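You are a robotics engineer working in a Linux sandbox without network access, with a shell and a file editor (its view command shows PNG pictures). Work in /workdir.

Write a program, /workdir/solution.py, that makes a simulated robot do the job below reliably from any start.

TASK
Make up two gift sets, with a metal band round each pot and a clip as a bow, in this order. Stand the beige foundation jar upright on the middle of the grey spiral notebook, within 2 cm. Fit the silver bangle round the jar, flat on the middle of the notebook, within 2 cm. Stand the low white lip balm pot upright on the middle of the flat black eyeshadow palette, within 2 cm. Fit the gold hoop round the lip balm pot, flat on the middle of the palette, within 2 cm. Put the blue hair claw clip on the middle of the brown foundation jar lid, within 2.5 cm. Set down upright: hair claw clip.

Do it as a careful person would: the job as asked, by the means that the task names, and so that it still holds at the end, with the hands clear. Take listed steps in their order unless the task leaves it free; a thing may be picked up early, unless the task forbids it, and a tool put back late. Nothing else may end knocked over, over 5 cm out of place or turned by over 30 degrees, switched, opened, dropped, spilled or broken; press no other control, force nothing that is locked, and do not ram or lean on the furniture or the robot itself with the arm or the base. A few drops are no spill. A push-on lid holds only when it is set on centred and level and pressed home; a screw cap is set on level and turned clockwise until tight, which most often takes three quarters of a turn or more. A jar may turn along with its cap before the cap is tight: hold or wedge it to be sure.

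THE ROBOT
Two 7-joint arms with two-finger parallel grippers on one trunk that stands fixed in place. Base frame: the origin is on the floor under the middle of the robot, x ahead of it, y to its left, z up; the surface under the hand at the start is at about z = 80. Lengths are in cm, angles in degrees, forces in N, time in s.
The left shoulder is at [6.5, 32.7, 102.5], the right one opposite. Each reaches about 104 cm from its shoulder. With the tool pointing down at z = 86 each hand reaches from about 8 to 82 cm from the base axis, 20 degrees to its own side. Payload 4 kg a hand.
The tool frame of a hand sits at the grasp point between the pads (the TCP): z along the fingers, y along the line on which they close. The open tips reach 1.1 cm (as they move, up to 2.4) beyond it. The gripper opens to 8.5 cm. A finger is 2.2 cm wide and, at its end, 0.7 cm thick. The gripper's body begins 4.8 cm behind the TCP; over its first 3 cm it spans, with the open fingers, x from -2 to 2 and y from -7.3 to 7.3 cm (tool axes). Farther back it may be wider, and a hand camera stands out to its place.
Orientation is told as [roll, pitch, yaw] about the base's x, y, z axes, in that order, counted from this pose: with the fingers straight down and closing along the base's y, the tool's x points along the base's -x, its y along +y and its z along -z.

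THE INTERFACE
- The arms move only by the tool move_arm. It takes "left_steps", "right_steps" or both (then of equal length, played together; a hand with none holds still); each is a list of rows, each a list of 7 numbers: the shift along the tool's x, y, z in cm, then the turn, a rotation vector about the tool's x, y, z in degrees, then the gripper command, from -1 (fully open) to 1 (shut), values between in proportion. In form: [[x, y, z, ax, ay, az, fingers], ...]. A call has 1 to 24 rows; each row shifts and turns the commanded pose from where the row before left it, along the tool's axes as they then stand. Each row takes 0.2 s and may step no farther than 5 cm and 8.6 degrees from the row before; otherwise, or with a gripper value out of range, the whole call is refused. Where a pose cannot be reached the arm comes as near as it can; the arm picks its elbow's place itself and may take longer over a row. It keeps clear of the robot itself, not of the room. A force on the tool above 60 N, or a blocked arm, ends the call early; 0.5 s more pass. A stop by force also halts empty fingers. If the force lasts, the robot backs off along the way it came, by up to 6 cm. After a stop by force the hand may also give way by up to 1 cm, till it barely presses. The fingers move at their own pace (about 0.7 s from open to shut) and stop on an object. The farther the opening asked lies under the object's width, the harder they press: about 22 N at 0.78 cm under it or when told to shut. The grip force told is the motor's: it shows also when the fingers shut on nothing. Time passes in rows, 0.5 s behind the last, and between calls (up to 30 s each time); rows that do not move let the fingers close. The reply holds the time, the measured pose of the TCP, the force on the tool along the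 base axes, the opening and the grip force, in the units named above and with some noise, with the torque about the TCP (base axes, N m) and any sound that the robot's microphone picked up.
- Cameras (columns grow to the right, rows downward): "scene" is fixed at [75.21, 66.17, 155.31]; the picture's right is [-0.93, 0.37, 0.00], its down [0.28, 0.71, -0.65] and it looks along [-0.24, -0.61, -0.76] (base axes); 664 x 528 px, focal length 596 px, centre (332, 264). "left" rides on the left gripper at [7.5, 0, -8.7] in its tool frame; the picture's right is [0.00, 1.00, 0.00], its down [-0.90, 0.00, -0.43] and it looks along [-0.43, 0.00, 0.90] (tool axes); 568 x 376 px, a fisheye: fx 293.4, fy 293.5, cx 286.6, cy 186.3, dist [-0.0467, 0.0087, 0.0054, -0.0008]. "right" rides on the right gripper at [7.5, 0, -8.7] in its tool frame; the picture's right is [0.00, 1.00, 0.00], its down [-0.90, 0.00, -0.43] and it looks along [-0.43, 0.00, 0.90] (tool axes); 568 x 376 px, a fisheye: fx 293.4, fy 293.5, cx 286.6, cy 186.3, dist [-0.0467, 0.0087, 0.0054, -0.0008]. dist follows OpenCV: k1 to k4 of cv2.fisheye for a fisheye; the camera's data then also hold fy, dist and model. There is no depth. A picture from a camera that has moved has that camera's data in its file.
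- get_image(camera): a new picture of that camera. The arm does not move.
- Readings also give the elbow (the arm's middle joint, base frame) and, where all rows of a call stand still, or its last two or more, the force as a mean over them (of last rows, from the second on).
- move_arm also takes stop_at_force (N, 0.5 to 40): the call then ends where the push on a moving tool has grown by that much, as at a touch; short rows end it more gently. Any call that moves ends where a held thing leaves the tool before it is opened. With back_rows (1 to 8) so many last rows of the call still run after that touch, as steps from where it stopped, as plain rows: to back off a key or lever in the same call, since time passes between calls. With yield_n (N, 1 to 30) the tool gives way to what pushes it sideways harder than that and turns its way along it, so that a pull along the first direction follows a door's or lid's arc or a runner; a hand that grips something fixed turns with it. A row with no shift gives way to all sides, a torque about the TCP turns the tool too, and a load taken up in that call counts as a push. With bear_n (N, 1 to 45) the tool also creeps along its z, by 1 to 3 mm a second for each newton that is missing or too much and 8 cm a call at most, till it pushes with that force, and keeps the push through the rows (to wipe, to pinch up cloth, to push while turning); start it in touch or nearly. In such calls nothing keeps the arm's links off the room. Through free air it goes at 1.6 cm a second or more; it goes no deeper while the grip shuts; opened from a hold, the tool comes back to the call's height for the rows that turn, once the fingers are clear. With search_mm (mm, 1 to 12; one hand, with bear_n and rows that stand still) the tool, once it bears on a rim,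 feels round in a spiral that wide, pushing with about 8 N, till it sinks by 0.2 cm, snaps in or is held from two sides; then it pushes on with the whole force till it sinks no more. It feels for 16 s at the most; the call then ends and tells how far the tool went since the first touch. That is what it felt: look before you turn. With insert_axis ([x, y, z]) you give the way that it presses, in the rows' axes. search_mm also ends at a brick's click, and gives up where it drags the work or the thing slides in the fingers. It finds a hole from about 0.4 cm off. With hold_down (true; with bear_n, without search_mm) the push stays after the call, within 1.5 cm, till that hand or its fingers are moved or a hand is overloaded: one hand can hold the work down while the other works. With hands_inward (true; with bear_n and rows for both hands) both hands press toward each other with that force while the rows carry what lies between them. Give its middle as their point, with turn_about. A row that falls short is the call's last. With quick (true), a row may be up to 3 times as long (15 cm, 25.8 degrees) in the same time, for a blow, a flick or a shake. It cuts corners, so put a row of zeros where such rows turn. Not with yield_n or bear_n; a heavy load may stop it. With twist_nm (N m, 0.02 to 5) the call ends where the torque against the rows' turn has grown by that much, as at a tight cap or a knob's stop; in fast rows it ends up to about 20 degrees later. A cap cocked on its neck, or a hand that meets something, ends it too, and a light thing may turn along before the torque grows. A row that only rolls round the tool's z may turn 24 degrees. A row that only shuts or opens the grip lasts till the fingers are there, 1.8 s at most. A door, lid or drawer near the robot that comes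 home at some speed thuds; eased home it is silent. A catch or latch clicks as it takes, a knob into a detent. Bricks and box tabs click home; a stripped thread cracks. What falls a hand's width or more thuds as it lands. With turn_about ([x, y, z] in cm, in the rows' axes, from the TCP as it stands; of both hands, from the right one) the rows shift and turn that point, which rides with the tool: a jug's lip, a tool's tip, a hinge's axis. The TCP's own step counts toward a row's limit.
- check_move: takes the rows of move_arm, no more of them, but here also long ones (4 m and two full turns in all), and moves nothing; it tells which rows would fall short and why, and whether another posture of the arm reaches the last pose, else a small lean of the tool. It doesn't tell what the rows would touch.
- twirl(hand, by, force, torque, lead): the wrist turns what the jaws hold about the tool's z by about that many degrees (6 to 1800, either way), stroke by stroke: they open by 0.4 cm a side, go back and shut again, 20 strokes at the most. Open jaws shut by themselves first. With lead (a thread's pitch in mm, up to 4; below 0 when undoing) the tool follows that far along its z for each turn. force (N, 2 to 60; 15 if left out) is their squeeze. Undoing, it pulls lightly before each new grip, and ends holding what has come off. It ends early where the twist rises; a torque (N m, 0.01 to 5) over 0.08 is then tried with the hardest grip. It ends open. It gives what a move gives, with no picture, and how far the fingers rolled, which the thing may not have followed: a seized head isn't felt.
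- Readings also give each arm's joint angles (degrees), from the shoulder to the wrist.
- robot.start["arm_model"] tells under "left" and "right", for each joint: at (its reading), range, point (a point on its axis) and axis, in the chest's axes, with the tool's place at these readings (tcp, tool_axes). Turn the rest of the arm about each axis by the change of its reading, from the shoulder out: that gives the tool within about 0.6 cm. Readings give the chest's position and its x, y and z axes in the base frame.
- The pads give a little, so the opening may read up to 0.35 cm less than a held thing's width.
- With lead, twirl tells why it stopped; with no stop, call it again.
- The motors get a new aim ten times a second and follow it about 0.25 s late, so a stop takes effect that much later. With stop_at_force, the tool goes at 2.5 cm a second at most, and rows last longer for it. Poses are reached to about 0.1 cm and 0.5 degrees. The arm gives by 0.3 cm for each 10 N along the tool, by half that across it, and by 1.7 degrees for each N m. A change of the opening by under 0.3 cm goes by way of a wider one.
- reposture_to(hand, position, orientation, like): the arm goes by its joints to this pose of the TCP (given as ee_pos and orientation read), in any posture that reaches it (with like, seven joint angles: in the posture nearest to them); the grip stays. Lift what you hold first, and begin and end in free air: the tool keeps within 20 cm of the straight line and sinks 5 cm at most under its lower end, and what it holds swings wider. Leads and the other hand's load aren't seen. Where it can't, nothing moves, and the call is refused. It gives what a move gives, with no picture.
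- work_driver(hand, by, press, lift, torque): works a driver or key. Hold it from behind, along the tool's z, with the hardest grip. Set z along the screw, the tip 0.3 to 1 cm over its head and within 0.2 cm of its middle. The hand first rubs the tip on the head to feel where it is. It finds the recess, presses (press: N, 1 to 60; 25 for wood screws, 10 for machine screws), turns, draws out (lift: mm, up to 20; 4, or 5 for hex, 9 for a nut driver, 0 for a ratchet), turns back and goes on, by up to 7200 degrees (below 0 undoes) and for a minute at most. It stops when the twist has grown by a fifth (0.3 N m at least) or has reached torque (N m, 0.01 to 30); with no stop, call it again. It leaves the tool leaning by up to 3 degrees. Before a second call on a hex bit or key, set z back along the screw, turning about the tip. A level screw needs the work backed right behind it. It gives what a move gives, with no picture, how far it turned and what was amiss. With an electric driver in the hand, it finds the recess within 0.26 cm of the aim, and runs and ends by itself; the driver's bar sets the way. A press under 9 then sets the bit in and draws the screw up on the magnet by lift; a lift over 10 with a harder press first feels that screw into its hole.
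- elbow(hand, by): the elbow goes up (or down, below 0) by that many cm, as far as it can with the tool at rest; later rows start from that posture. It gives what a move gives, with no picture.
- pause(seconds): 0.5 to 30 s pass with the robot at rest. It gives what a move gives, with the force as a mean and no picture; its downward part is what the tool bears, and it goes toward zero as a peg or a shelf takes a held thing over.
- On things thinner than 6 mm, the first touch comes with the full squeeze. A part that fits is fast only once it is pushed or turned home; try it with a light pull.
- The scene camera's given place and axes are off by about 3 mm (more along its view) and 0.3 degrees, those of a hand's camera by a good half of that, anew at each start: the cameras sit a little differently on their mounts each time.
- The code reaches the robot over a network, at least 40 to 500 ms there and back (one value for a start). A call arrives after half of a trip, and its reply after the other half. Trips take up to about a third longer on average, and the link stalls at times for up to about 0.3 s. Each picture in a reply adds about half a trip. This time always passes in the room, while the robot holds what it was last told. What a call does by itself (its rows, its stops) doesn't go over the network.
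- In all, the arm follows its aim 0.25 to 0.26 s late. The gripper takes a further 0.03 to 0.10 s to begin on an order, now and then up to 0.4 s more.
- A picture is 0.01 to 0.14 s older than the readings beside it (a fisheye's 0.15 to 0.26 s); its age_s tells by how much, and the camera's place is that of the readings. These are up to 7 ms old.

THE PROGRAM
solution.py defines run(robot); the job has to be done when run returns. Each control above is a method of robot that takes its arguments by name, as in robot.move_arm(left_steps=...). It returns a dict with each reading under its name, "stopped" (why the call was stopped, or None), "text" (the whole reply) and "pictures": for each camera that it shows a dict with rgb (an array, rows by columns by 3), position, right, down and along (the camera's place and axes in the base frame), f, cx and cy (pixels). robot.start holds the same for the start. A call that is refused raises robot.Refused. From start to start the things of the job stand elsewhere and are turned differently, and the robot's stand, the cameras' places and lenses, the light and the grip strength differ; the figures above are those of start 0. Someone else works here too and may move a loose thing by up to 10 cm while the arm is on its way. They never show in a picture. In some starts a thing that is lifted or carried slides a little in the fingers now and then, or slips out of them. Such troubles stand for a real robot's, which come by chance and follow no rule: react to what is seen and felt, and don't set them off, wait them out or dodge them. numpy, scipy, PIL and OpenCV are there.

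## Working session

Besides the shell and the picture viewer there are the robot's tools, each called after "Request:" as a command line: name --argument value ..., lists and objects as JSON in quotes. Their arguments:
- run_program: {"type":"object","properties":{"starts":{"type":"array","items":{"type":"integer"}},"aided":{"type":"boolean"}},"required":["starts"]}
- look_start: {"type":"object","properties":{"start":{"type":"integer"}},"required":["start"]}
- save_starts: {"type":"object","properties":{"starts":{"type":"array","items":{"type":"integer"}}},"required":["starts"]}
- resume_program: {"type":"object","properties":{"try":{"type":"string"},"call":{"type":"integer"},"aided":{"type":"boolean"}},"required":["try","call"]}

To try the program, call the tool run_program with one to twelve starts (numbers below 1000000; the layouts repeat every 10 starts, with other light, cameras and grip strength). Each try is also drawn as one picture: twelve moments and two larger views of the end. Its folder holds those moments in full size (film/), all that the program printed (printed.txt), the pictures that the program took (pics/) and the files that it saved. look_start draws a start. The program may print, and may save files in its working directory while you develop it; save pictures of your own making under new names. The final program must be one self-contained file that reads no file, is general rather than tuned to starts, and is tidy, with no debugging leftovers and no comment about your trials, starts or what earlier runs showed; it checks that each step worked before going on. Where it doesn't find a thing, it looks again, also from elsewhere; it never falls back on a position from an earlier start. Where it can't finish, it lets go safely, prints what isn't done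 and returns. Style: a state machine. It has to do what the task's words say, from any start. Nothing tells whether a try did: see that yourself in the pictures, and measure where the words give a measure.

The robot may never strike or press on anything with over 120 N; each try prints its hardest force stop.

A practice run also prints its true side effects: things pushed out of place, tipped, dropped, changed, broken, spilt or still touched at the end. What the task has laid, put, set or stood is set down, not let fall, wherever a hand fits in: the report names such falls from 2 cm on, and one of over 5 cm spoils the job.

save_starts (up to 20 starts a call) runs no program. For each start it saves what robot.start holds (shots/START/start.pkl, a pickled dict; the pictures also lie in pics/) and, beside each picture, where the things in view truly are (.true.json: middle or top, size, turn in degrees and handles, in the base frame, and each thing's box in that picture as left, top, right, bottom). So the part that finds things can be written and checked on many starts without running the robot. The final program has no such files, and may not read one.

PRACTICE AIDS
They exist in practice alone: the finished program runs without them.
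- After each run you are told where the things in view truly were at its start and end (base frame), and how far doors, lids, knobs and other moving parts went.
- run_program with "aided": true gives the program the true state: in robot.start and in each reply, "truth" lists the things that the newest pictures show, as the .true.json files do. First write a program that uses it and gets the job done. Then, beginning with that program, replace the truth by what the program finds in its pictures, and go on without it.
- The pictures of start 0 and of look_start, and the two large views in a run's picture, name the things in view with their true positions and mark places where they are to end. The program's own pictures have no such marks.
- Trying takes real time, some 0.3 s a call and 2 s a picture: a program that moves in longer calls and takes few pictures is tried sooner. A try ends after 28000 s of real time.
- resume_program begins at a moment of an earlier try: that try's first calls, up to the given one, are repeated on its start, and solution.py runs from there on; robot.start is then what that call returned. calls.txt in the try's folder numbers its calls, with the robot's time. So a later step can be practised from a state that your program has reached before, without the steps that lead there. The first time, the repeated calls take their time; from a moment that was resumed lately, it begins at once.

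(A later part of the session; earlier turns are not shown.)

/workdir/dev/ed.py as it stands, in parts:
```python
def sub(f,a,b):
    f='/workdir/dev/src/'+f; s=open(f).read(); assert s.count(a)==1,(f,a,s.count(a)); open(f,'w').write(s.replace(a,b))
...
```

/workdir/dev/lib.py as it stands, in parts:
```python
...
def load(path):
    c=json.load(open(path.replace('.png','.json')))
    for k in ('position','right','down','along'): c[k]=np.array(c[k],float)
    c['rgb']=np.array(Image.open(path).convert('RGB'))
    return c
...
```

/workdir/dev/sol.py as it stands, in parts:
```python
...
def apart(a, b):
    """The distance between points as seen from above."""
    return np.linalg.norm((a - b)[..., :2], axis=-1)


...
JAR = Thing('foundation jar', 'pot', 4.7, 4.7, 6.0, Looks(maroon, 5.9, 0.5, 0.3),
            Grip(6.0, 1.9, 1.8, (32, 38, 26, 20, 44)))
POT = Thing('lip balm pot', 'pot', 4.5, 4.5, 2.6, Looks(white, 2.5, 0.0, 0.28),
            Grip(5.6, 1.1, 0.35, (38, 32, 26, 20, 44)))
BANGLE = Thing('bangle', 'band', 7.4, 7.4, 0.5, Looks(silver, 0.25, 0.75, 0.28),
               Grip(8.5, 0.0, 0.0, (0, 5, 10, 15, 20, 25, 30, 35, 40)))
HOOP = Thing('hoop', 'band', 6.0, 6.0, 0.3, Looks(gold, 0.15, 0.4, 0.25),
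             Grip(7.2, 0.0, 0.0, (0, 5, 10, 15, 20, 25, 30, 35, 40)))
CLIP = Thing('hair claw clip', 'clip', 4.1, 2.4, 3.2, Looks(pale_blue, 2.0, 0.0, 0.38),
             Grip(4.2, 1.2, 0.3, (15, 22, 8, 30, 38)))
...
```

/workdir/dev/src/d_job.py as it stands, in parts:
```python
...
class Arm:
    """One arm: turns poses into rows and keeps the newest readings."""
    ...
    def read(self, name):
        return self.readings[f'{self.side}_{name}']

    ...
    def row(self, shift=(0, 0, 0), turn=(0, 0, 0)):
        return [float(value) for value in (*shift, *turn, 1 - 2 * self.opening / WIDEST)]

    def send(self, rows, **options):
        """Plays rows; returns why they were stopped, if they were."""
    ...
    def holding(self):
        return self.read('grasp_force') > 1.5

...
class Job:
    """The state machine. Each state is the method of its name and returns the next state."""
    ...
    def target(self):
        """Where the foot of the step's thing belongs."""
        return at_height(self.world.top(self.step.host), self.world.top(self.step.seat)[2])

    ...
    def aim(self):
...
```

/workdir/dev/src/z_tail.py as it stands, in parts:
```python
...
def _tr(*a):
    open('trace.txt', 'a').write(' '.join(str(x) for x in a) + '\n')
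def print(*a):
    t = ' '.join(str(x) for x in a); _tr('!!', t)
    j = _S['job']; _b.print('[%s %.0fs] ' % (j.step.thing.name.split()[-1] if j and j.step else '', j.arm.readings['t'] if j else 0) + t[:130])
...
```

View /workdir/runs/012_start35/film.png

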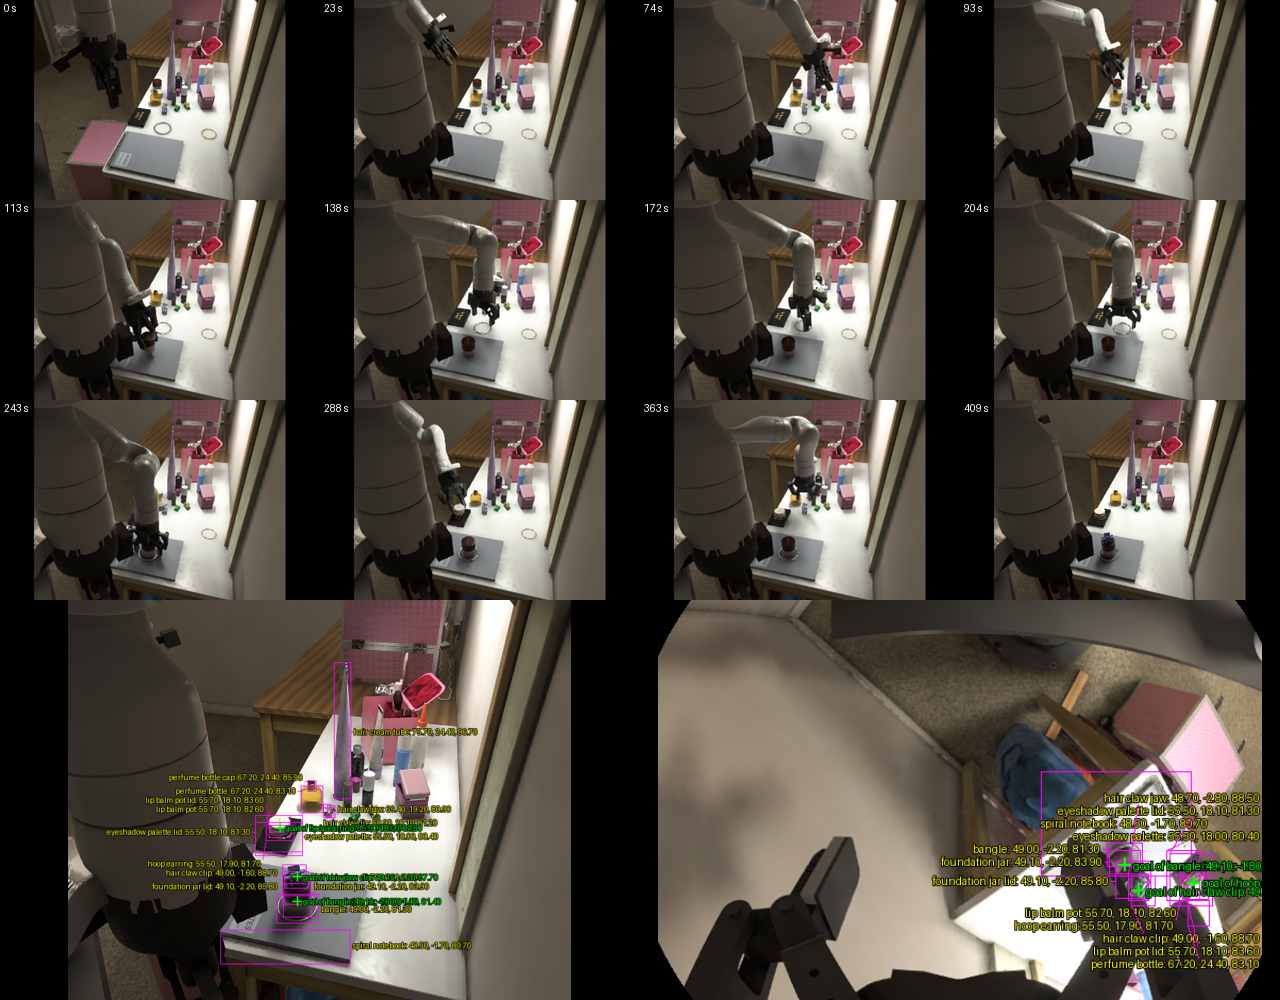

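```bash
cd /workdir/dev; cp -r src src_v2; python - <<'E'
from ed import *
sub('d_job.py',"return self.read('grasp_force') > 1.5","return self.read('grasp_force') > 1.5 or self.read('width') > self.opening + 0.4")
E
cat > src/z_drop.py <<'E'


# ======================= deliberate drops, to exercise the recovery (development only)
_DROP = {}
_play = Arm.play
def _drop_play(self, poses, pace, **k):
    j = _S['job']
    if not (j and j.hold and not k and _S['state'] in ('carry', 'put') and _DROP.get(j.hold.thing)):
        return _play(self, poses, pace, **k)
    th = j.hold.thing; d, zmin = _DROP[th][0]
    if len(poses) == 1:
        n = max(1, int(np.ceil(np.linalg.norm(poses[0][0] - self.aim[0]) / pace)))
        poses = [(self.aim[0] + (poses[0][0] - self.aim[0]) * (i + 1) / n, poses[0][1]) for i in range(n)]
    feet = [p + R @ j.hold.foot for p, R in poses]
    idx = [i for i, f in enumerate(feet) if apart(f, j.target()) < d and f[2] > zmin]
    if not idx:
        return _play(self, poses, pace)
    i = idx[0]; _DROP[th].pop(0); rows = []; keep = self.opening
    self.send = lambda r, **k: rows.extend(r)
    if i: _play(self, poses[:i], pace)
    self.opening = th.width + 0.5
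    _play(self, [poses[i]], pace)
    del self.send
    rows = rows + [self.row()] * 3
    while len(rows) > 24:
        self.send(rows[:-8][:24]); rows = rows[len(rows[:-8][:24]):]
    self.send(rows); self.opening = keep; self.send([self.row()])
    _tr('  DROP', th.name, 'd %.1f' % apart(feet[i], j.target()), 'z %.1f' % feet[i][2])
    return 'test drop'
Arm.play = _drop_play
_run = run
def run(robot):
    rng = np.random.default_rng(int(abs(robot.start['left_force'][0]) * 1000 + robot.start['pictures']['left']['rgb'][::40, ::40].sum()))
    _DROP.update(PLAN(rng))
    _run(robot)
E
cat > build.sh <<'E'
#!/bin/bash
# build.sh [dev|final|drop PLANFILE]  -> /workdir/solution.py ; always refreshes dev/sol.py (no tail)
cd /workdir/dev
cat src/a_base.py src/b_see.py src/c_world.py src/d_job.py > sol.py
if [ "$1" = dev ]; then cat sol.py src/z_tail.py > ../solution.py; elif [ "$1" = final ]; then cp sol.py ../solution.py
elif [ "$1" = drop ]; then cat sol.py src/z_tail.py src/z_drop.py $2 > ../solution.py; fi
E
cat > plan1.py <<'E'
Job.MOST_TRIES = 4
def PLAN(r):
    return {JAR: [(r.uniform(9, 32), 0)], POT: [(r.uniform(3, 12), 0)],
            BANGLE: [(r.uniform(3, 7), 0), (r.uniform(2, 6), 0)], HOOP: [(r.uniform(4, 8), 0), (r.uniform(2, 6), 0)],
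            CLIP: [(r.uniform(7, 20), 0), (r.uniform(3, 6), 86)]}
E
./build.sh drop plan1.py; python -c "import ast;ast.parse(open('/workdir/solution.py').read())"; python -c "
import pickle;s=pickle.load(open('/workdir/shots/0/start.pkl','rb'));print(s['pictures']['left']['rgb'].dtype, type(s['left_force']))"
```

```text
uint8 <class 'list'>
```

Request:
run_program --starts '[40,41,42,43,44,45,46,47]' --aided true

```text
start 40: the program ran to its end; ended at 618 s after 306 calls; force stops 0; side effects: bangle tipped; notebook on the floor; notebook was pushed out of place; palette black was pushed out of place; picture: runs/013_start40/film.png
truly, at the start (base frame, cm): foundation jar middle [73.5, 33.9, 82.8], turned -120.0 degrees; spiral notebook middle [48.5, -1.7, 80.7], turned -135.0 degrees; bangle middle [63.3, 7.4, 80.2], turned -65.0 degrees; lip balm pot middle [71.6, 29.3, 81.1], turned -125.0 degrees; eyeshadow palette middle [54.9, 15.9, 80.4], turned 67.0 degrees; hoop earring middle [72.7, 2.1, 80.2], turned -64.0 degrees; hair claw clip middle [66.6, 16.6, 81.6], turned -125.0 degrees; foundation jar lid middle [73.5, 33.9, 84.7], turned -120.0 degrees; notebook cover middle [49.2, -1.8, 81.0], turned to -0.0 degrees (shut 0.0, open 180.0); perfume bottle cap middle [67.2, 24.4, 85.9], turned -120.0 degrees; eyeshadow palette lid middle [55.0, 15.9, 81.3], turned to -0.0 degrees (shut 0.0, open 120.0); perfume bottle middle [67.2, 24.4, 83.1], turned -120.0 degrees; hair cream tube middle [75.7, 24.4, 96.7], turned -117.0 degrees; lip balm pot lid middle [71.6, 29.3, 82.1], turned -125.0 degrees; hair claw clip middle [68.9, 20.0, 81.2], turned -147.0 degrees; hair claw jaw middle [67.6, 15.8, 81.4], turned to -0.0 degrees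 (shut 0.0, open 50.0)
truly, at the end (base frame, cm): foundation jar middle [49.3, -1.7, 82.8], turned -133.0 degrees; spiral notebook middle [24.7, -35.1, 0.7], turned -162.0 degrees; bangle middle [49.2, -1.6, 81.2], turned -85.0 degrees; lip balm pot middle [55.7, 16.3, 81.1], turned -124.0 degrees; eyeshadow palette middle [43.4, 0.2, 80.4], turned 61.0 degrees; hoop earring middle [55.7, 16.1, 80.2], turned -70.0 degrees; hair claw clip middle [43.6, 0.3, 83.1], turned 168.0 degrees; foundation jar lid middle [49.3, -1.7, 84.7], turned -133.0 degrees; lip balm pot lid middle [55.7, 16.3, 82.1], turned -124.0 degrees; perfume bottle cap middle [67.2, 24.4, 85.9], turned -120.0 degrees; perfume bottle middle [67.2, 24.4, 83.1], turned -120.0 degrees; hair claw clip middle [68.9, 20.0, 81.2], turned -147.0 degrees; hair claw jaw middle [69.4, 19.1, 80.9], turned to -0.0 degrees (shut 0.0, open 50.0); eyeshadow palette lid middle [43.5, 0.2, 81.3], turned to -0.0 degrees (shut 0.0, open 120.0); hair cream tube middle [75.7, 24.4, 96.7], turned -117.0 degrees; hair claw jaw middle [43.3, -0.9, 82.9], turned to -0.0 degrees (shut 0.0, open 50.0)
truly, parts that move: notebook cover turns from 0 (shut) to 180 (open) degrees: -0 at the start, -0 to -0 on the way, -0 at the end; eyeshadow palette lid turns from 0 (shut) to 120 (open) degrees: -0 at the start, -0 to -0 on the way, -0 at the end; hair claw jaw turns from 0 (shut) to 50 (open) degrees: -0 at the start, -0 to -0 on the way, -0 at the end; hair claw jaw turns from 0 (shut) to 50 (open) degrees: -0 at the start, -0 to -0 on the way, -0 at the end; hair claw jaw turns from 0 (shut) to 50 (open) degrees: -0 at the start, -0 to -0 on the way, -0 at the end; hair claw jaw turns from 0 (shut) to 50 (open) degrees: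 -0 at the start, -0 to -0 on the way, -0 at the end; hair claw jaw turns from 0 (shut) to 50 (open) degrees: -0 at the start, -0 to -0 on the way, -0 at the end; trinket box lid turns from 0 (shut) to 110 (open) degrees: 21.8 at the start, 21.8 to 21.8 on the way, 21.8 at the end
[jar 112s] Setback in CARRY: test drop
[bangle 197s] Setback in CARRY: test drop
[bangle 233s] Setback in CARRY: test drop
[pot 325s] Setback in CARRY: test drop
[hoop 404s] Setback in CARRY: test drop
[hoop 431s] Setback in CARRY: stopped in row 6 (left hand): the held thing left the tool; the commanded pose is now the measured one
[hoop 461s] Setback in CARRY: test drop
[hoop 497s] Setback in GRIP: the fingers missed the hoop
[clip 528s] Setback in CARRY: test drop
[clip 569s] Setback in CARRY: test drop
[clip 588s] Setback in GRIP: the fingers met something beside the hair claw clip
[clip 606s] Setback in GRIP: the fingers met something beside the hair claw clip
[clip 618s] Not done: fit the hoop round the lip balm pot.
[clip 618s] Not done: put the hair claw clip on the lid of the jar.

start 41: the program ran to its end; ended at 686 s after 381 calls; force stops 0; side effects: claw blue was dropped, not set down; picture: runs/013_start41/film.png
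truly, at the start (base frame, cm): foundation jar middle [77.0, 37.4, 82.8], turned -120.0 degrees; spiral notebook middle [54.4, 1.8, 80.7], turned -139.0 degrees; bangle middle [82.3, 0.7, 80.2], turned 25.0 degrees; lip balm pot middle [75.1, 32.8, 81.1], turned -125.0 degrees; eyeshadow palette middle [59.0, 21.6, 80.4], turned -135.0 degrees; hoop earring middle [74.8, 9.9, 80.2], turned -29.0 degrees; hair claw clip middle [70.1, 20.2, 81.6], turned -125.0 degrees; foundation jar lid middle [77.0, 37.4, 84.7], turned -120.0 degrees; notebook cover middle [55.1, 1.6, 81.0], turned to -0.0 degrees (shut 0.0, open 180.0); eyeshadow palette lid middle [59.0, 21.6, 81.3], turned to -0.0 degrees (shut 0.0, open 120.0); perfume bottle cap middle [70.7, 28.0, 85.9], turned -120.0 degrees; hair cream tube middle [79.2, 27.9, 96.7], turned -117.0 degrees; perfume bottle middle [70.7, 28.0, 83.1], turned -120.0 degrees
truly, at the end (base frame, cm): foundation jar middle [55.1, 1.6, 83.9], turned 158.0 degrees; spiral notebook middle [54.4, 1.8, 80.7], turned -139.0 degrees; bangle middle [59.6, 6.0, 81.3], turned -53.0 degrees; lip balm pot middle [59.0, 21.6, 82.6], turned -90.0 degrees; eyeshadow palette middle [59.0, 21.5, 80.4], turned -135.0 degrees; hoop earring middle [59.0, 21.5, 81.7], turned 74.0 degrees; hair claw clip middle [50.8, 2.9, 82.7], turned 170.0 degrees; foundation jar lid middle [55.1, 1.6, 85.8], turned 158.0 degrees; lip balm pot lid middle [59.0, 21.6, 83.6], turned -90.0 degrees; eyeshadow palette lid middle [59.0, 21.6, 81.3], turned to -0.0 degrees (shut 0.0, open 120.0); perfume bottle cap middle [70.7, 28.0, 85.9], turned -120.0 degrees; perfume bottle middle [70.7, 28.0, 83.1], turned -120.0 degrees; hair claw jaw middle [50.5, 1.6, 82.5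], turned to -0.0 degrees (shut 0.0, open 50.0); hair cream tube middle [79.2, 27.9, 96.7], turned -117.0 degrees; hair claw clip middle [72.4, 23.6, 81.2], turned -147.0 degrees; notebook cover middle [55.1, 1.6, 81.0], turned to -0.0 degrees (shut 0.0, open 180.0)
truly, parts that move: notebook cover turns from 0 (shut) to 180 (open) degrees: -0 at the start, -0 to -0 on the way, -0 at the end; eyeshadow palette lid turns from 0 (shut) to 120 (open) degrees: -0 at the start, -0 to -0 on the way, -0 at the end; hair claw jaw turns from 0 (shut) to 50 (open) degrees: -0 at the start, -0 to -0 on the way, -0 at the end; hair claw jaw turns from 0 (shut) to 50 (open) degrees: -0 at the start, -0 to -0 on the way, -0 at the end; hair claw jaw turns from 0 (shut) to 50 (open) degrees: -0 at the start, -0 to -0 on the way, -0 at the end; hair claw jaw turns from 0 (shut) to 50 (open) degrees: -0 at the start, -0 to -0 on the way, -0 at the end; trinket box lid turns from 0 (shut) to 110 (open) degrees: 21.8 at the start, 21.8 to 21.8 on the way, 21.8 at the end; hair claw jaw turns from 0 (shut) to 50 (open) degrees: -0 at the start, -0 to -0 on the way, -0 at the end
[jar 102s] Setback in CARRY: test drop
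[bangle 174s] Setback in APPROACH: the bangle is no longer where it was
[bangle 215s] Setback in CARRY: test drop
[bangle 236s] Setback in GRIP: the fingers met something beside the bangle
[bangle 252s] Setback in GRIP: the fingers met something beside the bangle
[pot 281s] Setback in CARRY: test drop
[hoop 359s] Setback in CARRY: test drop
[hoop 396s] Setback in CARRY: test drop
[hoop 450s] Setback in AIM: the lip balm pot is no longer where it was
[clip 561s] Setback in CARRY: test drop
[clip 564s] Setback in LAY_DOWN: the hair claw clip has slid in the fingers
[clip 604s] Setback in PUT: test drop
[clip 638s] Setback in GRIP: the fingers met something beside the hair claw clip
[clip 676s] Setback in GRIP: the fingers met something beside the hair claw clip
[clip 686s] Not done: fit the bangle round the jar.
[clip 686s] Not done: put the hair claw clip on the lid of the jar.

start 42: the program ran to its end; ended at 626 s after 374 calls; force stops 0; side effects: balm pot tipped; claw blue tipped; claw blue was dropped, not set down; picture: runs/013_start42/film.png
truly, at the start (base frame, cm): foundation jar middle [77.0, 30.3, 82.8], turned -120.0 degrees; spiral notebook middle [52.0, -5.2, 80.7], turned -135.0 degrees; bangle middle [71.0, 3.4, 80.2], turned 124.0 degrees; lip balm pot middle [75.1, 25.7, 81.1], turned -125.0 degrees; eyeshadow palette middle [57.6, 9.8, 80.4], turned -46.0 degrees; hoop earring middle [80.5, -0.9, 80.2], turned 22.0 degrees; hair claw clip middle [70.1, 13.1, 81.6], turned -125.0 degrees; foundation jar lid middle [77.0, 30.3, 84.7], turned -120.0 degrees; notebook cover middle [52.7, -5.3, 81.0], turned to -0.0 degrees (shut 0.0, open 180.0); eyeshadow palette lid middle [57.6, 9.8, 81.3], turned to -0.0 degrees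 (shut 0.0, open 120.0); perfume bottle cap middle [70.7, 20.9, 85.9], turned -120.0 degrees; perfume bottle middle [70.7, 20.9, 83.1], turned -120.0 degrees; hair cream tube middle [79.2, 20.8, 96.7], turned -117.0 degrees; hair claw jaw middle [71.1, 12.3, 81.4], turned to -0.0 degrees (shut 0.0, open 50.0)
truly, at the end (base frame, cm): foundation jar middle [52.7, -5.5, 83.9], turned -56.0 degrees; spiral notebook middle [52.0, -5.2, 80.7], turned -135.0 degrees; bangle middle [52.5, -5.5, 81.3], turned 71.0 degrees; lip balm pot middle [55.1, 6.7, 82.6], turned -101.0 degrees; eyeshadow palette middle [57.6, 10.0, 80.4], turned -45.0 degrees; hoop earring middle [62.5, 7.6, 81.3], turned 24.0 degrees; hair claw clip middle [46.7, -4.4, 82.9], turned -13.0 degrees; foundation jar lid middle [52.7, -5.5, 85.8], turned -56.0 degrees; lip balm pot lid middle [54.6, 6.2, 83.4], turned -101.0 degrees; eyeshadow palette lid middle [57.6, 9.9, 81.3], turned to -0.0 degrees (shut 0.0, open 120.0); perfume bottle cap middle [70.7, 20.9, 85.9], turned -120.0 degrees; perfume bottle middle [70.7, 20.9, 83.1], turned -120.0 degrees; hair claw jaw middle [46.7, -4.7, 81.6], turned to -0.0 degrees (shut 0.0, open 50.0); hair cream tube middle [79.2, 20.8, 96.7], turned -117.0 degrees; notebook cover middle [52.7, -5.4, 81.0], turned to -0.0 degrees (shut 0.0, open 180.0); hair claw clip middle [72.4, 16.5, 81.2], turned -147.0 degrees
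truly, parts that move: notebook cover turns from 0 (shut) to 180 (open) degrees: -0 at the start, -0 to -0 on the way, -0 at the end; eyeshadow palette lid turns from 0 (shut) to 120 (open) degrees: -0 at the start, -0 to -0 on the way, -0 at the end; hair claw jaw turns from 0 (shut) to 50 (open) degrees: -0 at the start, -0 to -0 on the way, -0 at the end; hair claw jaw turns from 0 (shut) to 50 (open) degrees: -0 at the start, -0 to -0 on the way, -0 at the end; hair claw jaw turns from 0 (shut) to 50 (open) degrees: -0 at the start, -0 to -0 on the way, -0 at the end; hair claw jaw turns from 0 (shut) to 50 (open) degrees: -0 at the start, -0 to -0 on the way, -0 at the end; hair claw jaw turns from 0 (shut) to 50 (open) degrees: -0 at the start, -0 to -0 on the way, -0 at the end; trinket box lid turns from 0 (shut) to 110 (open) degrees: 21.8 at the start, 21.8 to 21.8 on the way, 21.8 at the end
[jar 96s] Setback in CARRY: test drop
[bangle 171s] Setback in CARRY: test drop
[bangle 190s] Setback in APPROACH: the bangle is no longer where it was
[bangle 221s] Setback in CARRY: test drop
[pot 314s] Setback in CARRY: test drop
[hoop 381s] Setback in CARRY: test drop
[hoop 415s] Setback in CARRY: test drop
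[hoop 438s] Setback in GRIP: the arm does not reach its goal
[clip 512s] Setback in CARRY: test drop
[clip 553s] Setback in PUT: test drop
[clip 592s] Setback in GRIP: the fingers missed the hair claw clip
[clip 611s] Setback in GRIP: the fingers missed the hair claw clip
[clip 626s] Not done: put the hair claw clip on the lid of the jar.

start 43: the program ran to its end; ended at 737 s after 375 calls; force stops 0; side effects: none; picture: runs/013_start43/film.png
truly, at the start (base frame, cm): foundation jar middle [73.5, 33.9, 82.8], turned -120.0 degrees; spiral notebook middle [54.3, -7.5, 80.7], turned 48.0 degrees; bangle middle [60.5, 8.9, 80.2], turned 22.0 degrees; lip balm pot middle [71.6, 29.3, 81.1], turned -125.0 degrees; eyeshadow palette middle [55.5, 18.0, 80.4], turned -135.0 degrees; hoop earring middle [74.5, -0.4, 80.2], turned 15.0 degrees; hair claw clip middle [66.5, 16.6, 81.6], turned -125.0 degrees; foundation jar lid middle [73.5, 33.9, 84.7], turned -120.0 degrees; notebook cover middle [53.6, -7.4, 81.0], turned to -0.0 degrees (shut 0.0, open 180.0); eyeshadow palette lid middle [55.5, 18.1, 81.3], turned to -0.0 degrees (shut 0.0, open 120.0); perfume bottle cap middle [67.2, 24.4, 85.9], turned -120.0 degrees; hair cream tube middle [75.7, 24.4, 96.7], turned -117.0 degrees; perfume bottle middle [67.2, 24.4, 83.1], turned -120.0 degrees; lip balm pot lid middle [71.6, 29.3, 82.1], turned -125.0 degrees; hair claw clip middle [68.9, 20.1, 81.2], turned -147.0 degrees; hair claw jaw middle [67.6, 15.9, 81.4], turned to -0.0 degrees (shut 0.0, open 50.0)
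truly, at the end (base frame, cm): foundation jar middle [53.0, -7.1, 83.9], turned -121.0 degrees; spiral notebook middle [54.3, -7.5, 80.7], turned 48.0 degrees; bangle middle [60.5, -0.7, 81.1], turned 56.0 degrees; lip balm pot middle [55.6, 18.3, 82.6], turned -140.0 degrees; eyeshadow palette middle [55.5, 18.0, 80.4], turned -135.0 degrees; hoop earring middle [61.3, 10.9, 80.2], turned 87.0 degrees; hair claw clip middle [51.3, -1.3, 82.7], turned 115.0 degrees; foundation jar lid middle [53.0, -7.1, 85.8], turned -121.0 degrees; lip balm pot lid middle [55.6, 18.3, 83.6], turned -140.0 degrees; eyeshadow palette lid middle [55.5, 18.0, 81.3], turned to -0.0 degrees (shut 0.0, open 120.0); perfume bottle cap middle [67.2, 24.4, 85.9], turned -120.0 degrees; perfume bottle middle [67.2, 24.4, 83.1], turned -120.0 degrees; hair cream tube middle [75.7, 24.4, 96.7], turned -117.0 degrees; hair claw clip middle [68.9, 20.1, 81.2], turned -147.0 degrees; hair claw jaw middle [69.4, 19.2, 80.9], turned to -0.0 degrees (shut 0.0, open 50.0); lipstick cap middle [73.8, 19.0, 85.0], turned -115.0 degrees
truly, parts that move: notebook cover turns from 0 (shut) to 180 (open) degrees: -0 at the start, -0 to -0 on the way, -0 at the end; eyeshadow palette lid turns from 0 (shut) to 120 (open) degrees: -0 at the start, -0 to -0 on the way, -0 at the end; hair claw jaw turns from 0 (shut) to 50 (open) degrees: -0 at the start, -0 to -0 on the way, -0 at the end; hair claw jaw turns from 0 (shut) to 50 (open) degrees: -0 at the start, -0 to -0 on the way, -0 at the end; hair claw jaw turns from 0 (shut) to 50 (open) degrees: -0 at the start, -0 to -0 on the way, -0 at the end; hair claw jaw turns from 0 (shut) to 50 (open) degrees: -0 at the start, -0 to -0 on the way, -0 at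 the end; hair claw jaw turns from 0 (shut) to 50 (open) degrees: -0 at the start, -0 to -0 on the way, -0 at the end; trinket box lid turns from 0 (shut) to 110 (open) degrees: 21.8 at the start, 21.8 to 21.8 on the way, 21.8 at the end
[jar 113s] Setback in CARRY: test drop
[bangle 199s] Setback in CARRY: test drop
[bangle 234s] Setback in GRIP: the fingers met something beside the bangle
[bangle 254s] Setback in GRIP: the fingers met something beside the bangle
[bangle 272s] Setback in GRIP: the fingers met something beside the bangle
[pot 308s] Setback in CARRY: test drop
[hoop 401s] Setback in CARRY: test drop
[hoop 434s] Setback in CARRY: test drop
[hoop 468s] Setback in AIM: the lip balm pot is no longer where it was
[hoop 598s] Setback in PUT: the hoop does not go into its place
[clip 646s] Setback in CARRY: test drop
[clip 667s] Setback in GRIP: the fingers met something beside the hair claw clip
[clip 686s] Setback in GRIP: the fingers met something beside the hair claw clip
[clip 717s] Setback in CARRY: test drop
[clip 736s] Not done: fit the bangle round the jar.
[clip 736s] Not done: fit the hoop round the lip balm pot.
[clip 736s] Not done: put the hair claw clip on the lid of the jar.

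start 44: the program ran to its end; ended at 384 s after 214 calls; force stops 0; side effects: foundation tipped; picture: runs/013_start44/film.png
truly, at the start (base frame, cm): foundation jar middle [77.0, 30.3, 82.8], turned -120.0 degrees; spiral notebook middle [61.4, -14.3, 80.7], turned 132.0 degrees; bangle middle [65.8, 5.0, 80.2], turned -135.0 degrees; lip balm pot middle [75.1, 25.7, 81.1], turned -125.0 degrees; eyeshadow palette middle [61.1, 13.4, 80.4], turned -139.0 degrees; hoop earring middle [78.7, -1.8, 80.2], turned -32.0 degrees; hair claw clip middle [70.1, 13.1, 81.6], turned -125.0 degrees; foundation jar lid middle [77.0, 30.3, 84.7], turned -120.0 degrees; perfume bottle cap middle [70.7, 20.9, 85.9], turned -120.0 degrees; eyeshadow palette lid middle [61.1, 13.5, 81.3], turned to -0.0 degrees (shut 0.0, open 120.0); notebook cover middle [61.2, -15.0, 81.0], turned to -0.0 degrees (shut 0.0, open 180.0); perfume bottle middle [70.7, 20.9, 83.1], turned -120.0 degrees; hair cream tube middle [79.2, 20.8, 96.7], turned -117.0 degrees; lip balm pot lid middle [75.1, 25.7, 82.1], turned -125.0 degrees; hair claw clip middle [72.4, 16.5, 81.2], turned -147.0 degrees; hair claw jaw middle [71.1, 12.3, 81.4], turned to -0.0 degrees (shut 0.0, open 50.0)
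truly, at the end (base frame, cm): foundation jar middle [58.2, -0.9, 82.4], turned -141.0 degrees; spiral notebook middle [62.3, -15.9, 80.7], turned 128.0 degrees; bangle middle [66.0, 4.9, 80.2], turned -136.0 degrees; lip balm pot middle [60.0, 13.4, 82.6], turned -128.0 degrees; eyeshadow palette middle [60.5, 13.9, 80.4], turned -135.0 degrees; hoop earring middle [64.5, 8.6, 80.5], turned -18.0 degrees; hair claw clip middle [70.1, 13.1, 81.6], turned -125.0 degrees; foundation jar lid middle [57.0, 0.6, 82.4], turned -141.0 degrees; lip balm pot lid middle [60.0, 13.4, 83.6], turned -128.0 degrees; eyeshadow palette lid middle [60.5, 13.9, 81.3], turned to -0.0 degrees (shut 0.0, open 120.0); perfume bottle cap middle [70.7, 20.9, 85.9], turned -120.0 degrees; perfume bottle middle [70.7, 20.9, 83.1], turned -120.0 degrees; hair cream tube middle [79.2, 20.8, 96.7], turned -117.0 degrees; hair claw clip middle [72.4, 16.5, 81.2], turned -147.0 degrees; hair claw jaw middle [71.1, 12.3, 81.4], turned to -0.0 degrees (shut 0.0, open 50.0); hair claw jaw middle [73.0, 15.6, 80.9], turned to -0.0 degrees (shut 0.0, open 50.0)
truly, parts that move: eyeshadow palette lid turns from 0 (shut) to 120 (open) degrees: -0 at the start, -0 to -0 on the way, -0 at the end; notebook cover turns from 0 (shut) to 180 (open) degrees: -0 at the start, -0 to -0 on the way, -0 at the end; hair claw jaw turns from 0 (shut) to 50 (open) degrees: -0 at the start, -0 to -0 on the way, -0 at the end; hair claw jaw turns from 0 (shut) to 50 (open) degrees: -0 at the start, -0 to -0 on the way, -0 at the end; hair claw jaw turns from 0 (shut) to 50 (open) degrees: -0 at the start, -0 to -0 on the way, -0 at the end; hair claw jaw turns from 0 (shut) to 50 (open) degrees: -0 at the start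, -0 to -0 on the way, -0 at the end; hair claw jaw turns from 0 (shut) to 50 (open) degrees: -0 at the start, -0 to -0 on the way, -0 at the end; trinket box lid turns from 0 (shut) to 110 (open) degrees: 21.8 at the start, 21.8 to 21.8 on the way, 21.8 at the end
[jar 102s] Setback in CARRY: test drop
[jar 159s] Setback in FIND: the foundation jar is not to be seen
[pot 193s] Setback in CARRY: test drop
[pot 198s] Setback in LAY_DOWN: the lip balm pot has slid in the fingers
[hoop 274s] Setback in CARRY: test drop
[hoop 307s] Setback in GRIP: the fingers met something beside the hoop
[hoop 337s] Setback in GRIP: the fingers met something beside the hoop
[hoop 368s] Setback in GRIP: the fingers met something beside the hoop
[hoop 384s] Not done: stand the foundation jar on the notebook.
[hoop 384s] Not done: fit the bangle round the jar.
[hoop 384s] Not done: fit the hoop round the lip balm pot.
[hoop 384s] Not done: put the hair claw clip on the lid of the jar.

start 45: the program ran to its end; ended at 604 s after 355 calls; force stops 0; side effects: claw blue tipped; palette black was pushed out of place; claw blue was dropped, not set down; picture: runs/013_start45/film.png
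truly, at the start (base frame, cm): foundation jar middle [73.5, 33.9, 82.8], turned -120.0 degrees; spiral notebook middle [48.5, -1.7, 80.7], turned -135.0 degrees; bangle middle [60.6, 7.4, 80.2], turned 61.0 degrees; lip balm pot middle [71.6, 29.3, 81.1], turned -125.0 degrees; eyeshadow palette middle [55.5, 18.0, 80.4], turned -135.0 degrees; hoop earring middle [74.6, -4.9, 80.2], turned -166.0 degrees; hair claw clip middle [66.5, 16.6, 81.6], turned -125.0 degrees; foundation jar lid middle [73.5, 33.9, 84.7], turned -120.0 degrees; notebook cover middle [49.2, -1.8, 81.0], turned to -0.0 degrees (shut 0.0, open 180.0); eyeshadow palette lid middle [55.5, 18.1, 81.3], turned to -0.0 degrees (shut 0.0, open 120.0); perfume bottle cap middle [67.2, 24.4, 85.9], turned -120.0 degrees; hair cream tube middle [75.7, 24.4, 96.7], turned -117.0 degrees; perfume bottle middle [67.2, 24.4, 83.1], turned -120.0 degrees; lip balm pot lid middle [71.6, 29.3, 82.1], turned -125.0 degrees; hair claw clip middle [68.9, 20.1, 81.2], turned -147.0 degrees; hair claw jaw middle [67.6, 15.9, 81.4], turned to -0.0 degrees (shut 0.0, open 50.0)
truly, at the end (base frame, cm): foundation jar middle [48.1, -3.7, 83.9], turned -115.0 degrees; spiral notebook middle [47.2, -3.4, 80.7], turned -130.0 degrees; bangle middle [52.3, 1.0, 81.3], turned 64.0 degrees; lip balm pot middle [52.0, 13.3, 82.6], turned -37.0 degrees; eyeshadow palette middle [51.4, 13.1, 80.4], turned -147.0 degrees; hoop earring middle [52.0, 13.3, 81.7], turned 22.0 degrees; hair claw clip middle [43.2, -6.1, 82.9], turned 162.0 degrees; foundation jar lid middle [48.1, -3.7, 85.8], turned -115.0 degrees; lip balm pot lid middle [52.0, 13.3, 83.6], turned -37.0 degrees; eyeshadow palette lid middle [51.4,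 13.2, 81.3], turned to -0.0 degrees (shut 0.0, open 120.0); perfume bottle cap middle [67.2, 24.4, 85.9], turned -120.0 degrees; perfume bottle middle [67.2, 24.4, 83.1], turned -120.0 degrees; hair cream tube middle [75.7, 24.4, 96.7], turned -117.0 degrees; hair claw jaw middle [43.3, -5.8, 81.6], turned to -0.0 degrees (shut 0.0, open 50.0); hair claw clip middle [68.9, 20.1, 81.2], turned -147.0 degrees; hair claw jaw middle [69.4, 19.2, 80.9], turned to -0.0 degrees (shut 0.0, open 50.0)
truly, parts that move: notebook cover turns from 0 (shut) to 180 (open) degrees: -0 at the start, -0 to -0 on the way, -0 at the end; eyeshadow palette lid turns from 0 (shut) to 120 (open) degrees: -0 at the start, -0 to -0 on the way, -0 at the end; hair claw jaw turns from 0 (shut) to 50 (open) degrees: -0 at the start, -0 to -0 on the way, -0 at the end; hair claw jaw turns from 0 (shut) to 50 (open) degrees: -0 at the start, -0 to -0 on the way, -0 at the end; hair claw jaw turns from 0 (shut) to 50 (open) degrees: -0 at the start, -0 to -0 on the way, -0 at the end; hair claw jaw turns from 0 (shut) to 50 (open) degrees: -0 at the start, -0 to -0 on the way, -0 at the end; hair claw jaw turns from 0 (shut) to 50 (open) degrees: -0 at the start, -0 to -0 on the way, -0 at the end; trinket box lid turns from 0 (shut) to 110 (open) degrees: 21.8 at the start, 21.8 to 21.8 on the way, 21.8 at the end
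[jar 99s] Setback in CARRY: test drop
[bangle 170s] Setback in CARRY: test drop
[bangle 193s] Setback in GRIP: the fingers met something beside the bangle
[bangle 208s] Setback in GRIP: the fingers met something beside the bangle
[bangle 222s] Setback in GRIP: the fingers met something beside the bangle
[pot 250s] Setback in CARRY: test drop
[hoop 357s] Setback in CARRY: test drop
[hoop 407s] Setback in CARRY: test drop
[clip 478s] Setback in CARRY: test drop
[clip 481s] Setback in LAY_DOWN: the hair claw clip has slid in the fingers
[clip 521s] Setback in PUT: test drop
[clip 582s] Setback in APPROACH: the hand has no room to grip the hair claw clip
[clip 590s] Setback in APPROACH: the hand has no room to grip the hair claw clip
[clip 604s] Not done: fit the bangle round the jar.
[clip 604s] Not done: put the hair claw clip on the lid of the jar.

start 46: the program ran to its end; ended at 685 s after 418 calls; force stops 0; side effects: claw blue tipped; bangle tipped; claw blue was dropped, not set down; picture: runs/013_start46/film.png
truly, at the start (base frame, cm): foundation jar middle [69.9, 37.4, 82.8], turned -120.0 degrees; spiral notebook middle [54.1, -8.6, 80.7], turned 50.0 degrees; bangle middle [64.3, 10.0, 80.2], turned -8.0 degrees; lip balm pot middle [68.0, 32.8, 81.1], turned -125.0 degrees; eyeshadow palette middle [51.8, 18.7, 80.4], turned -49.0 degrees; hoop earring middle [74.5, 0.6, 80.2], turned 141.0 degrees; hair claw clip middle [63.0, 20.1, 81.6], turned -125.0 degrees; foundation jar lid middle [69.9, 37.4, 84.7], turned -120.0 degrees; perfume bottle cap middle [63.6, 28.0, 85.9], turned -120.0 degrees; eyeshadow palette lid middle [51.7, 18.7, 81.3], turned to -0.0 degrees (shut 0.0, open 120.0); notebook cover middle [53.3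, -8.5, 81.0], turned to -0.0 degrees (shut 0.0, open 180.0); hair cream tube middle [72.1, 27.9, 96.7], turned -117.0 degrees; perfume bottle middle [63.6, 28.0, 83.1], turned -120.0 degrees; lip balm pot lid middle [68.0, 32.8, 82.1], turned -125.0 degrees; hair claw clip middle [65.4, 23.6, 81.2], turned -147.0 degrees; hair claw jaw middle [64.0, 19.4, 81.4], turned to -0.0 degrees (shut 0.0, open 50.0)
truly, at the end (base frame, cm): foundation jar middle [53.2, -8.4, 83.9], turned -121.0 degrees; spiral notebook middle [54.1, -8.6, 80.7], turned 50.0 degrees; bangle middle [56.9, -6.2, 84.3], turned 2.0 degrees; lip balm pot middle [51.8, 19.0, 82.6], turned -104.0 degrees; eyeshadow palette middle [51.7, 18.7, 80.4], turned -49.0 degrees; hoop earring middle [45.2, 11.2, 80.2], turned 126.0 degrees; hair claw clip middle [46.4, -8.1, 82.9], turned -1.0 degrees; foundation jar lid middle [53.2, -8.4, 85.8], turned -121.0 degrees; lip balm pot lid middle [51.8, 19.0, 83.6], turned -104.0 degrees; eyeshadow palette lid middle [51.7, 18.7, 81.3], turned to -0.0 degrees (shut 0.0, open 120.0); perfume bottle cap middle [63.6, 28.0, 85.9], turned -120.0 degrees; hair cream tube middle [72.1, 27.9, 96.7], turned -117.0 degrees; perfume bottle middle [63.6, 28.0, 83.1], turned -120.0 degrees; hair claw clip middle [65.4, 23.6, 81.2], turned -147.0 degrees; hair claw jaw middle [65.9, 22.7, 80.9], turned to -0.0 degrees (shut 0.0, open 50.0); lipstick cap middle [70.3, 22.5, 85.0], turned -115.0 degrees
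truly, parts that move: eyeshadow palette lid turns from 0 (shut) to 120 (open) degrees: -0 at the start, -0 to -0 on the way, -0 at the end; notebook cover turns from 0 (shut) to 180 (open) degrees: -0 at the start, -0 to -0 on the way, -0 at the end; hair claw jaw turns from 0 (shut) to 50 (open) degrees: -0 at the start, -0 to -0 on the way, -0 at the end; hair claw jaw turns from 0 (shut) to 50 (open) degrees: -0 at the start, -0 to -0 on the way, -0 at the end; hair claw jaw turns from 0 (shut) to 50 (open) degrees: -0 at the start, -0 to -0 on the way, -0 at the end; hair claw jaw turns from 0 (shut) to 50 (open) degrees: -0 at the start, -0 to -0 on the way, -0 at the end; hair claw jaw turns from 0 (shut) to 50 (open) degrees: -0 at the start, -0 to -0 on the way, -0 at the end; trinket box lid turns from 0 (shut) to 110 (open) degrees: 21.8 at the start, 21.8 to 21.8 on the way, 21.8 at the end
[jar 100s] Setback in CARRY: test drop
[bangle 174s] Setback in CARRY: test drop
[bangle 193s] Setback in APPROACH: the bangle is no longer where it was
[bangle 211s] Setback in APPROACH: the bangle is no longer where it was
[bangle 274s] Setback in FIND: the bangle is not to be seen
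[pot 308s] Setback in CARRY: test drop
[hoop 376s] Setback in CARRY: test drop
[hoop 421s] Setback in CARRY: test drop
[hoop 455s] Setback in AIM: the lip balm pot is no longer where it was
[hoop 506s] Setback in AIM: the lip balm pot is no longer where it was
[clip 551s] Setback in CARRY: test drop
[clip 554s] Setback in LAY_DOWN: the hair claw clip has slid in the fingers
[clip 577s] Setback in APPROACH: the hair claw clip is no longer where it was
[clip 609s] Setback in PUT: test drop
[clip 672s] Setback in APPROACH: the hand has no room to grip the hair claw clip
[clip 685s] Not done: fit the bangle round the jar.
[clip 685s] Not done: fit the hoop round the lip balm pot.
[clip 685s] Not done: put the hair claw clip on the lid of the jar.

start 47: the program ran to its end; ended at 527 s after 320 calls; force stops 0; side effects: claw blue tipped; claw blue was dropped, not set down; bangle was dropped, not set down; picture: runs/013_start47/film.png
truly, at the start (base frame, cm): foundation jar middle [77.0, 37.4, 82.8], turned -120.0 degrees; spiral notebook middle [52.0, 1.9, 80.7], turned -135.0 degrees; bangle middle [76.9, -2.6, 80.2], turned 167.0 degrees; lip balm pot middle [75.1, 32.8, 81.1], turned -125.0 degrees; eyeshadow palette middle [59.3, 19.8, 80.4], turned 35.0 degrees; hoop earring middle [66.5, 12.5, 80.2], turned 96.0 degrees; hair claw clip middle [70.1, 20.2, 81.6], turned -125.0 degrees; foundation jar lid middle [77.0, 37.4, 84.7], turned -120.0 degrees; perfume bottle cap middle [70.7, 28.0, 85.9], turned -120.0 degrees; eyeshadow palette lid middle [59.3, 19.8, 81.3], turned to -0.0 degrees (shut 0.0, open 120.0); perfume bottle middle [70.7, 28.0, 83.1], turned -120.0 degrees; hair cream tube middle [79.2, 27.9, 96.7], turned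 -117.0 degrees; lip balm pot lid middle [75.1, 32.8, 82.1], turned -125.0 degrees; hair claw clip middle [72.4, 23.6, 81.2], turned -147.0 degrees; hair claw jaw middle [73.0, 22.7, 80.9], turned to -0.0 degrees (shut 0.0, open 50.0); hair claw jaw middle [71.1, 19.4, 81.4], turned to -0.0 degrees (shut 0.0, open 50.0)
truly, at the end (base frame, cm): foundation jar middle [52.7, 1.3, 83.9], turned 157.0 degrees; spiral notebook middle [52.0, 1.9, 80.7], turned -135.0 degrees; bangle middle [57.0, -2.9, 81.3], turned 125.0 degrees; lip balm pot middle [59.2, 19.8, 82.6], turned -107.0 degrees; eyeshadow palette middle [59.2, 19.8, 80.4], turned 36.0 degrees; hoop earring middle [59.3, 19.8, 81.7], turned 86.0 degrees; hair claw clip middle [46.4, 7.3, 81.6], turned -169.0 degrees; foundation jar lid middle [52.7, 1.3, 85.8], turned 157.0 degrees; lip balm pot lid middle [59.2, 19.8, 83.6], turned -107.0 degrees; eyeshadow palette lid middle [59.2, 19.8, 81.3], turned to -0.0 degrees (shut 0.0, open 120.0); hair claw jaw middle [46.4, 7.2, 82.9], turned to -0.0 degrees (shut 0.0, open 50.0); perfume bottle cap middle [70.7, 28.0, 85.9], turned -120.0 degrees; perfume bottle middle [70.7, 28.0, 83.1], turned -120.0 degrees; hair cream tube middle [79.2, 27.9, 96.7], turned -117.0 degrees; notebook cover middle [52.7, 1.7, 81.0], turned to -0.0 degrees (shut 0.0, open 180.0); hair claw clip middle [72.4, 23.6, 81.2], turned -147.0 degrees
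truly, parts that move: eyeshadow palette lid turns from 0 (shut) to 120 (open) degrees: -0 at the start, -0 to -0 on the way, -0 at the end; hair claw jaw turns from 0 (shut) to 50 (open) degrees: -0 at the start, -0 to -0 on the way, -0 at the end; hair claw jaw turns from 0 (shut) to 50 (open) degrees: -0 at the start, -0 to -0 on the way, -0 at the end; notebook cover turns from 0 (shut) to 180 (open) degrees: -0 at the start, -0 to -0 on the way, -0 at the end; hair claw jaw turns from 0 (shut) to 50 (open) degrees: -0 at the start, -0 to -0 on the way, -0 at the end; hair claw jaw turns from 0 (shut) to 50 (open) degrees: -0 at the start, -0 to -0 on the way, -0 at the end; trinket box lid turns from 0 (shut) to 110 (open) degrees: 21.8 at the start, 21.8 to 21.8 on the way, 21.8 at the end; hair claw jaw turns from 0 (shut) to 50 (open) degrees: -0 at the start, -0 to -0 on the way, -0 at the end
[jar 96s] Setback in CARRY: test drop
[bangle 181s] Setback in CARRY: test drop
[bangle 198s] Setback in GRIP: the fingers met something beside the bangle
[bangle 218s] Setback in GRIP: the fingers met something beside the bangle
[bangle 236s] Setback in GRIP: the fingers met something beside the bangle
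[pot 266s] Setback in CARRY: test drop
[hoop 326s] Setback in CARRY: test drop
[hoop 351s] Setback in CARRY: test drop
[clip 442s] Setback in CARRY: test drop
[clip 458s] Setback in GRIP: the fingers met something beside the hair claw clip
[clip 488s] Setback in PUT: test drop
[clip 517s] Setback in GRIP: the fingers missed the hair claw clip
[clip 527s] Not done: fit the bangle round the jar.
[clip 527s] Not done: put the hair claw clip on the lid of the jar.
```

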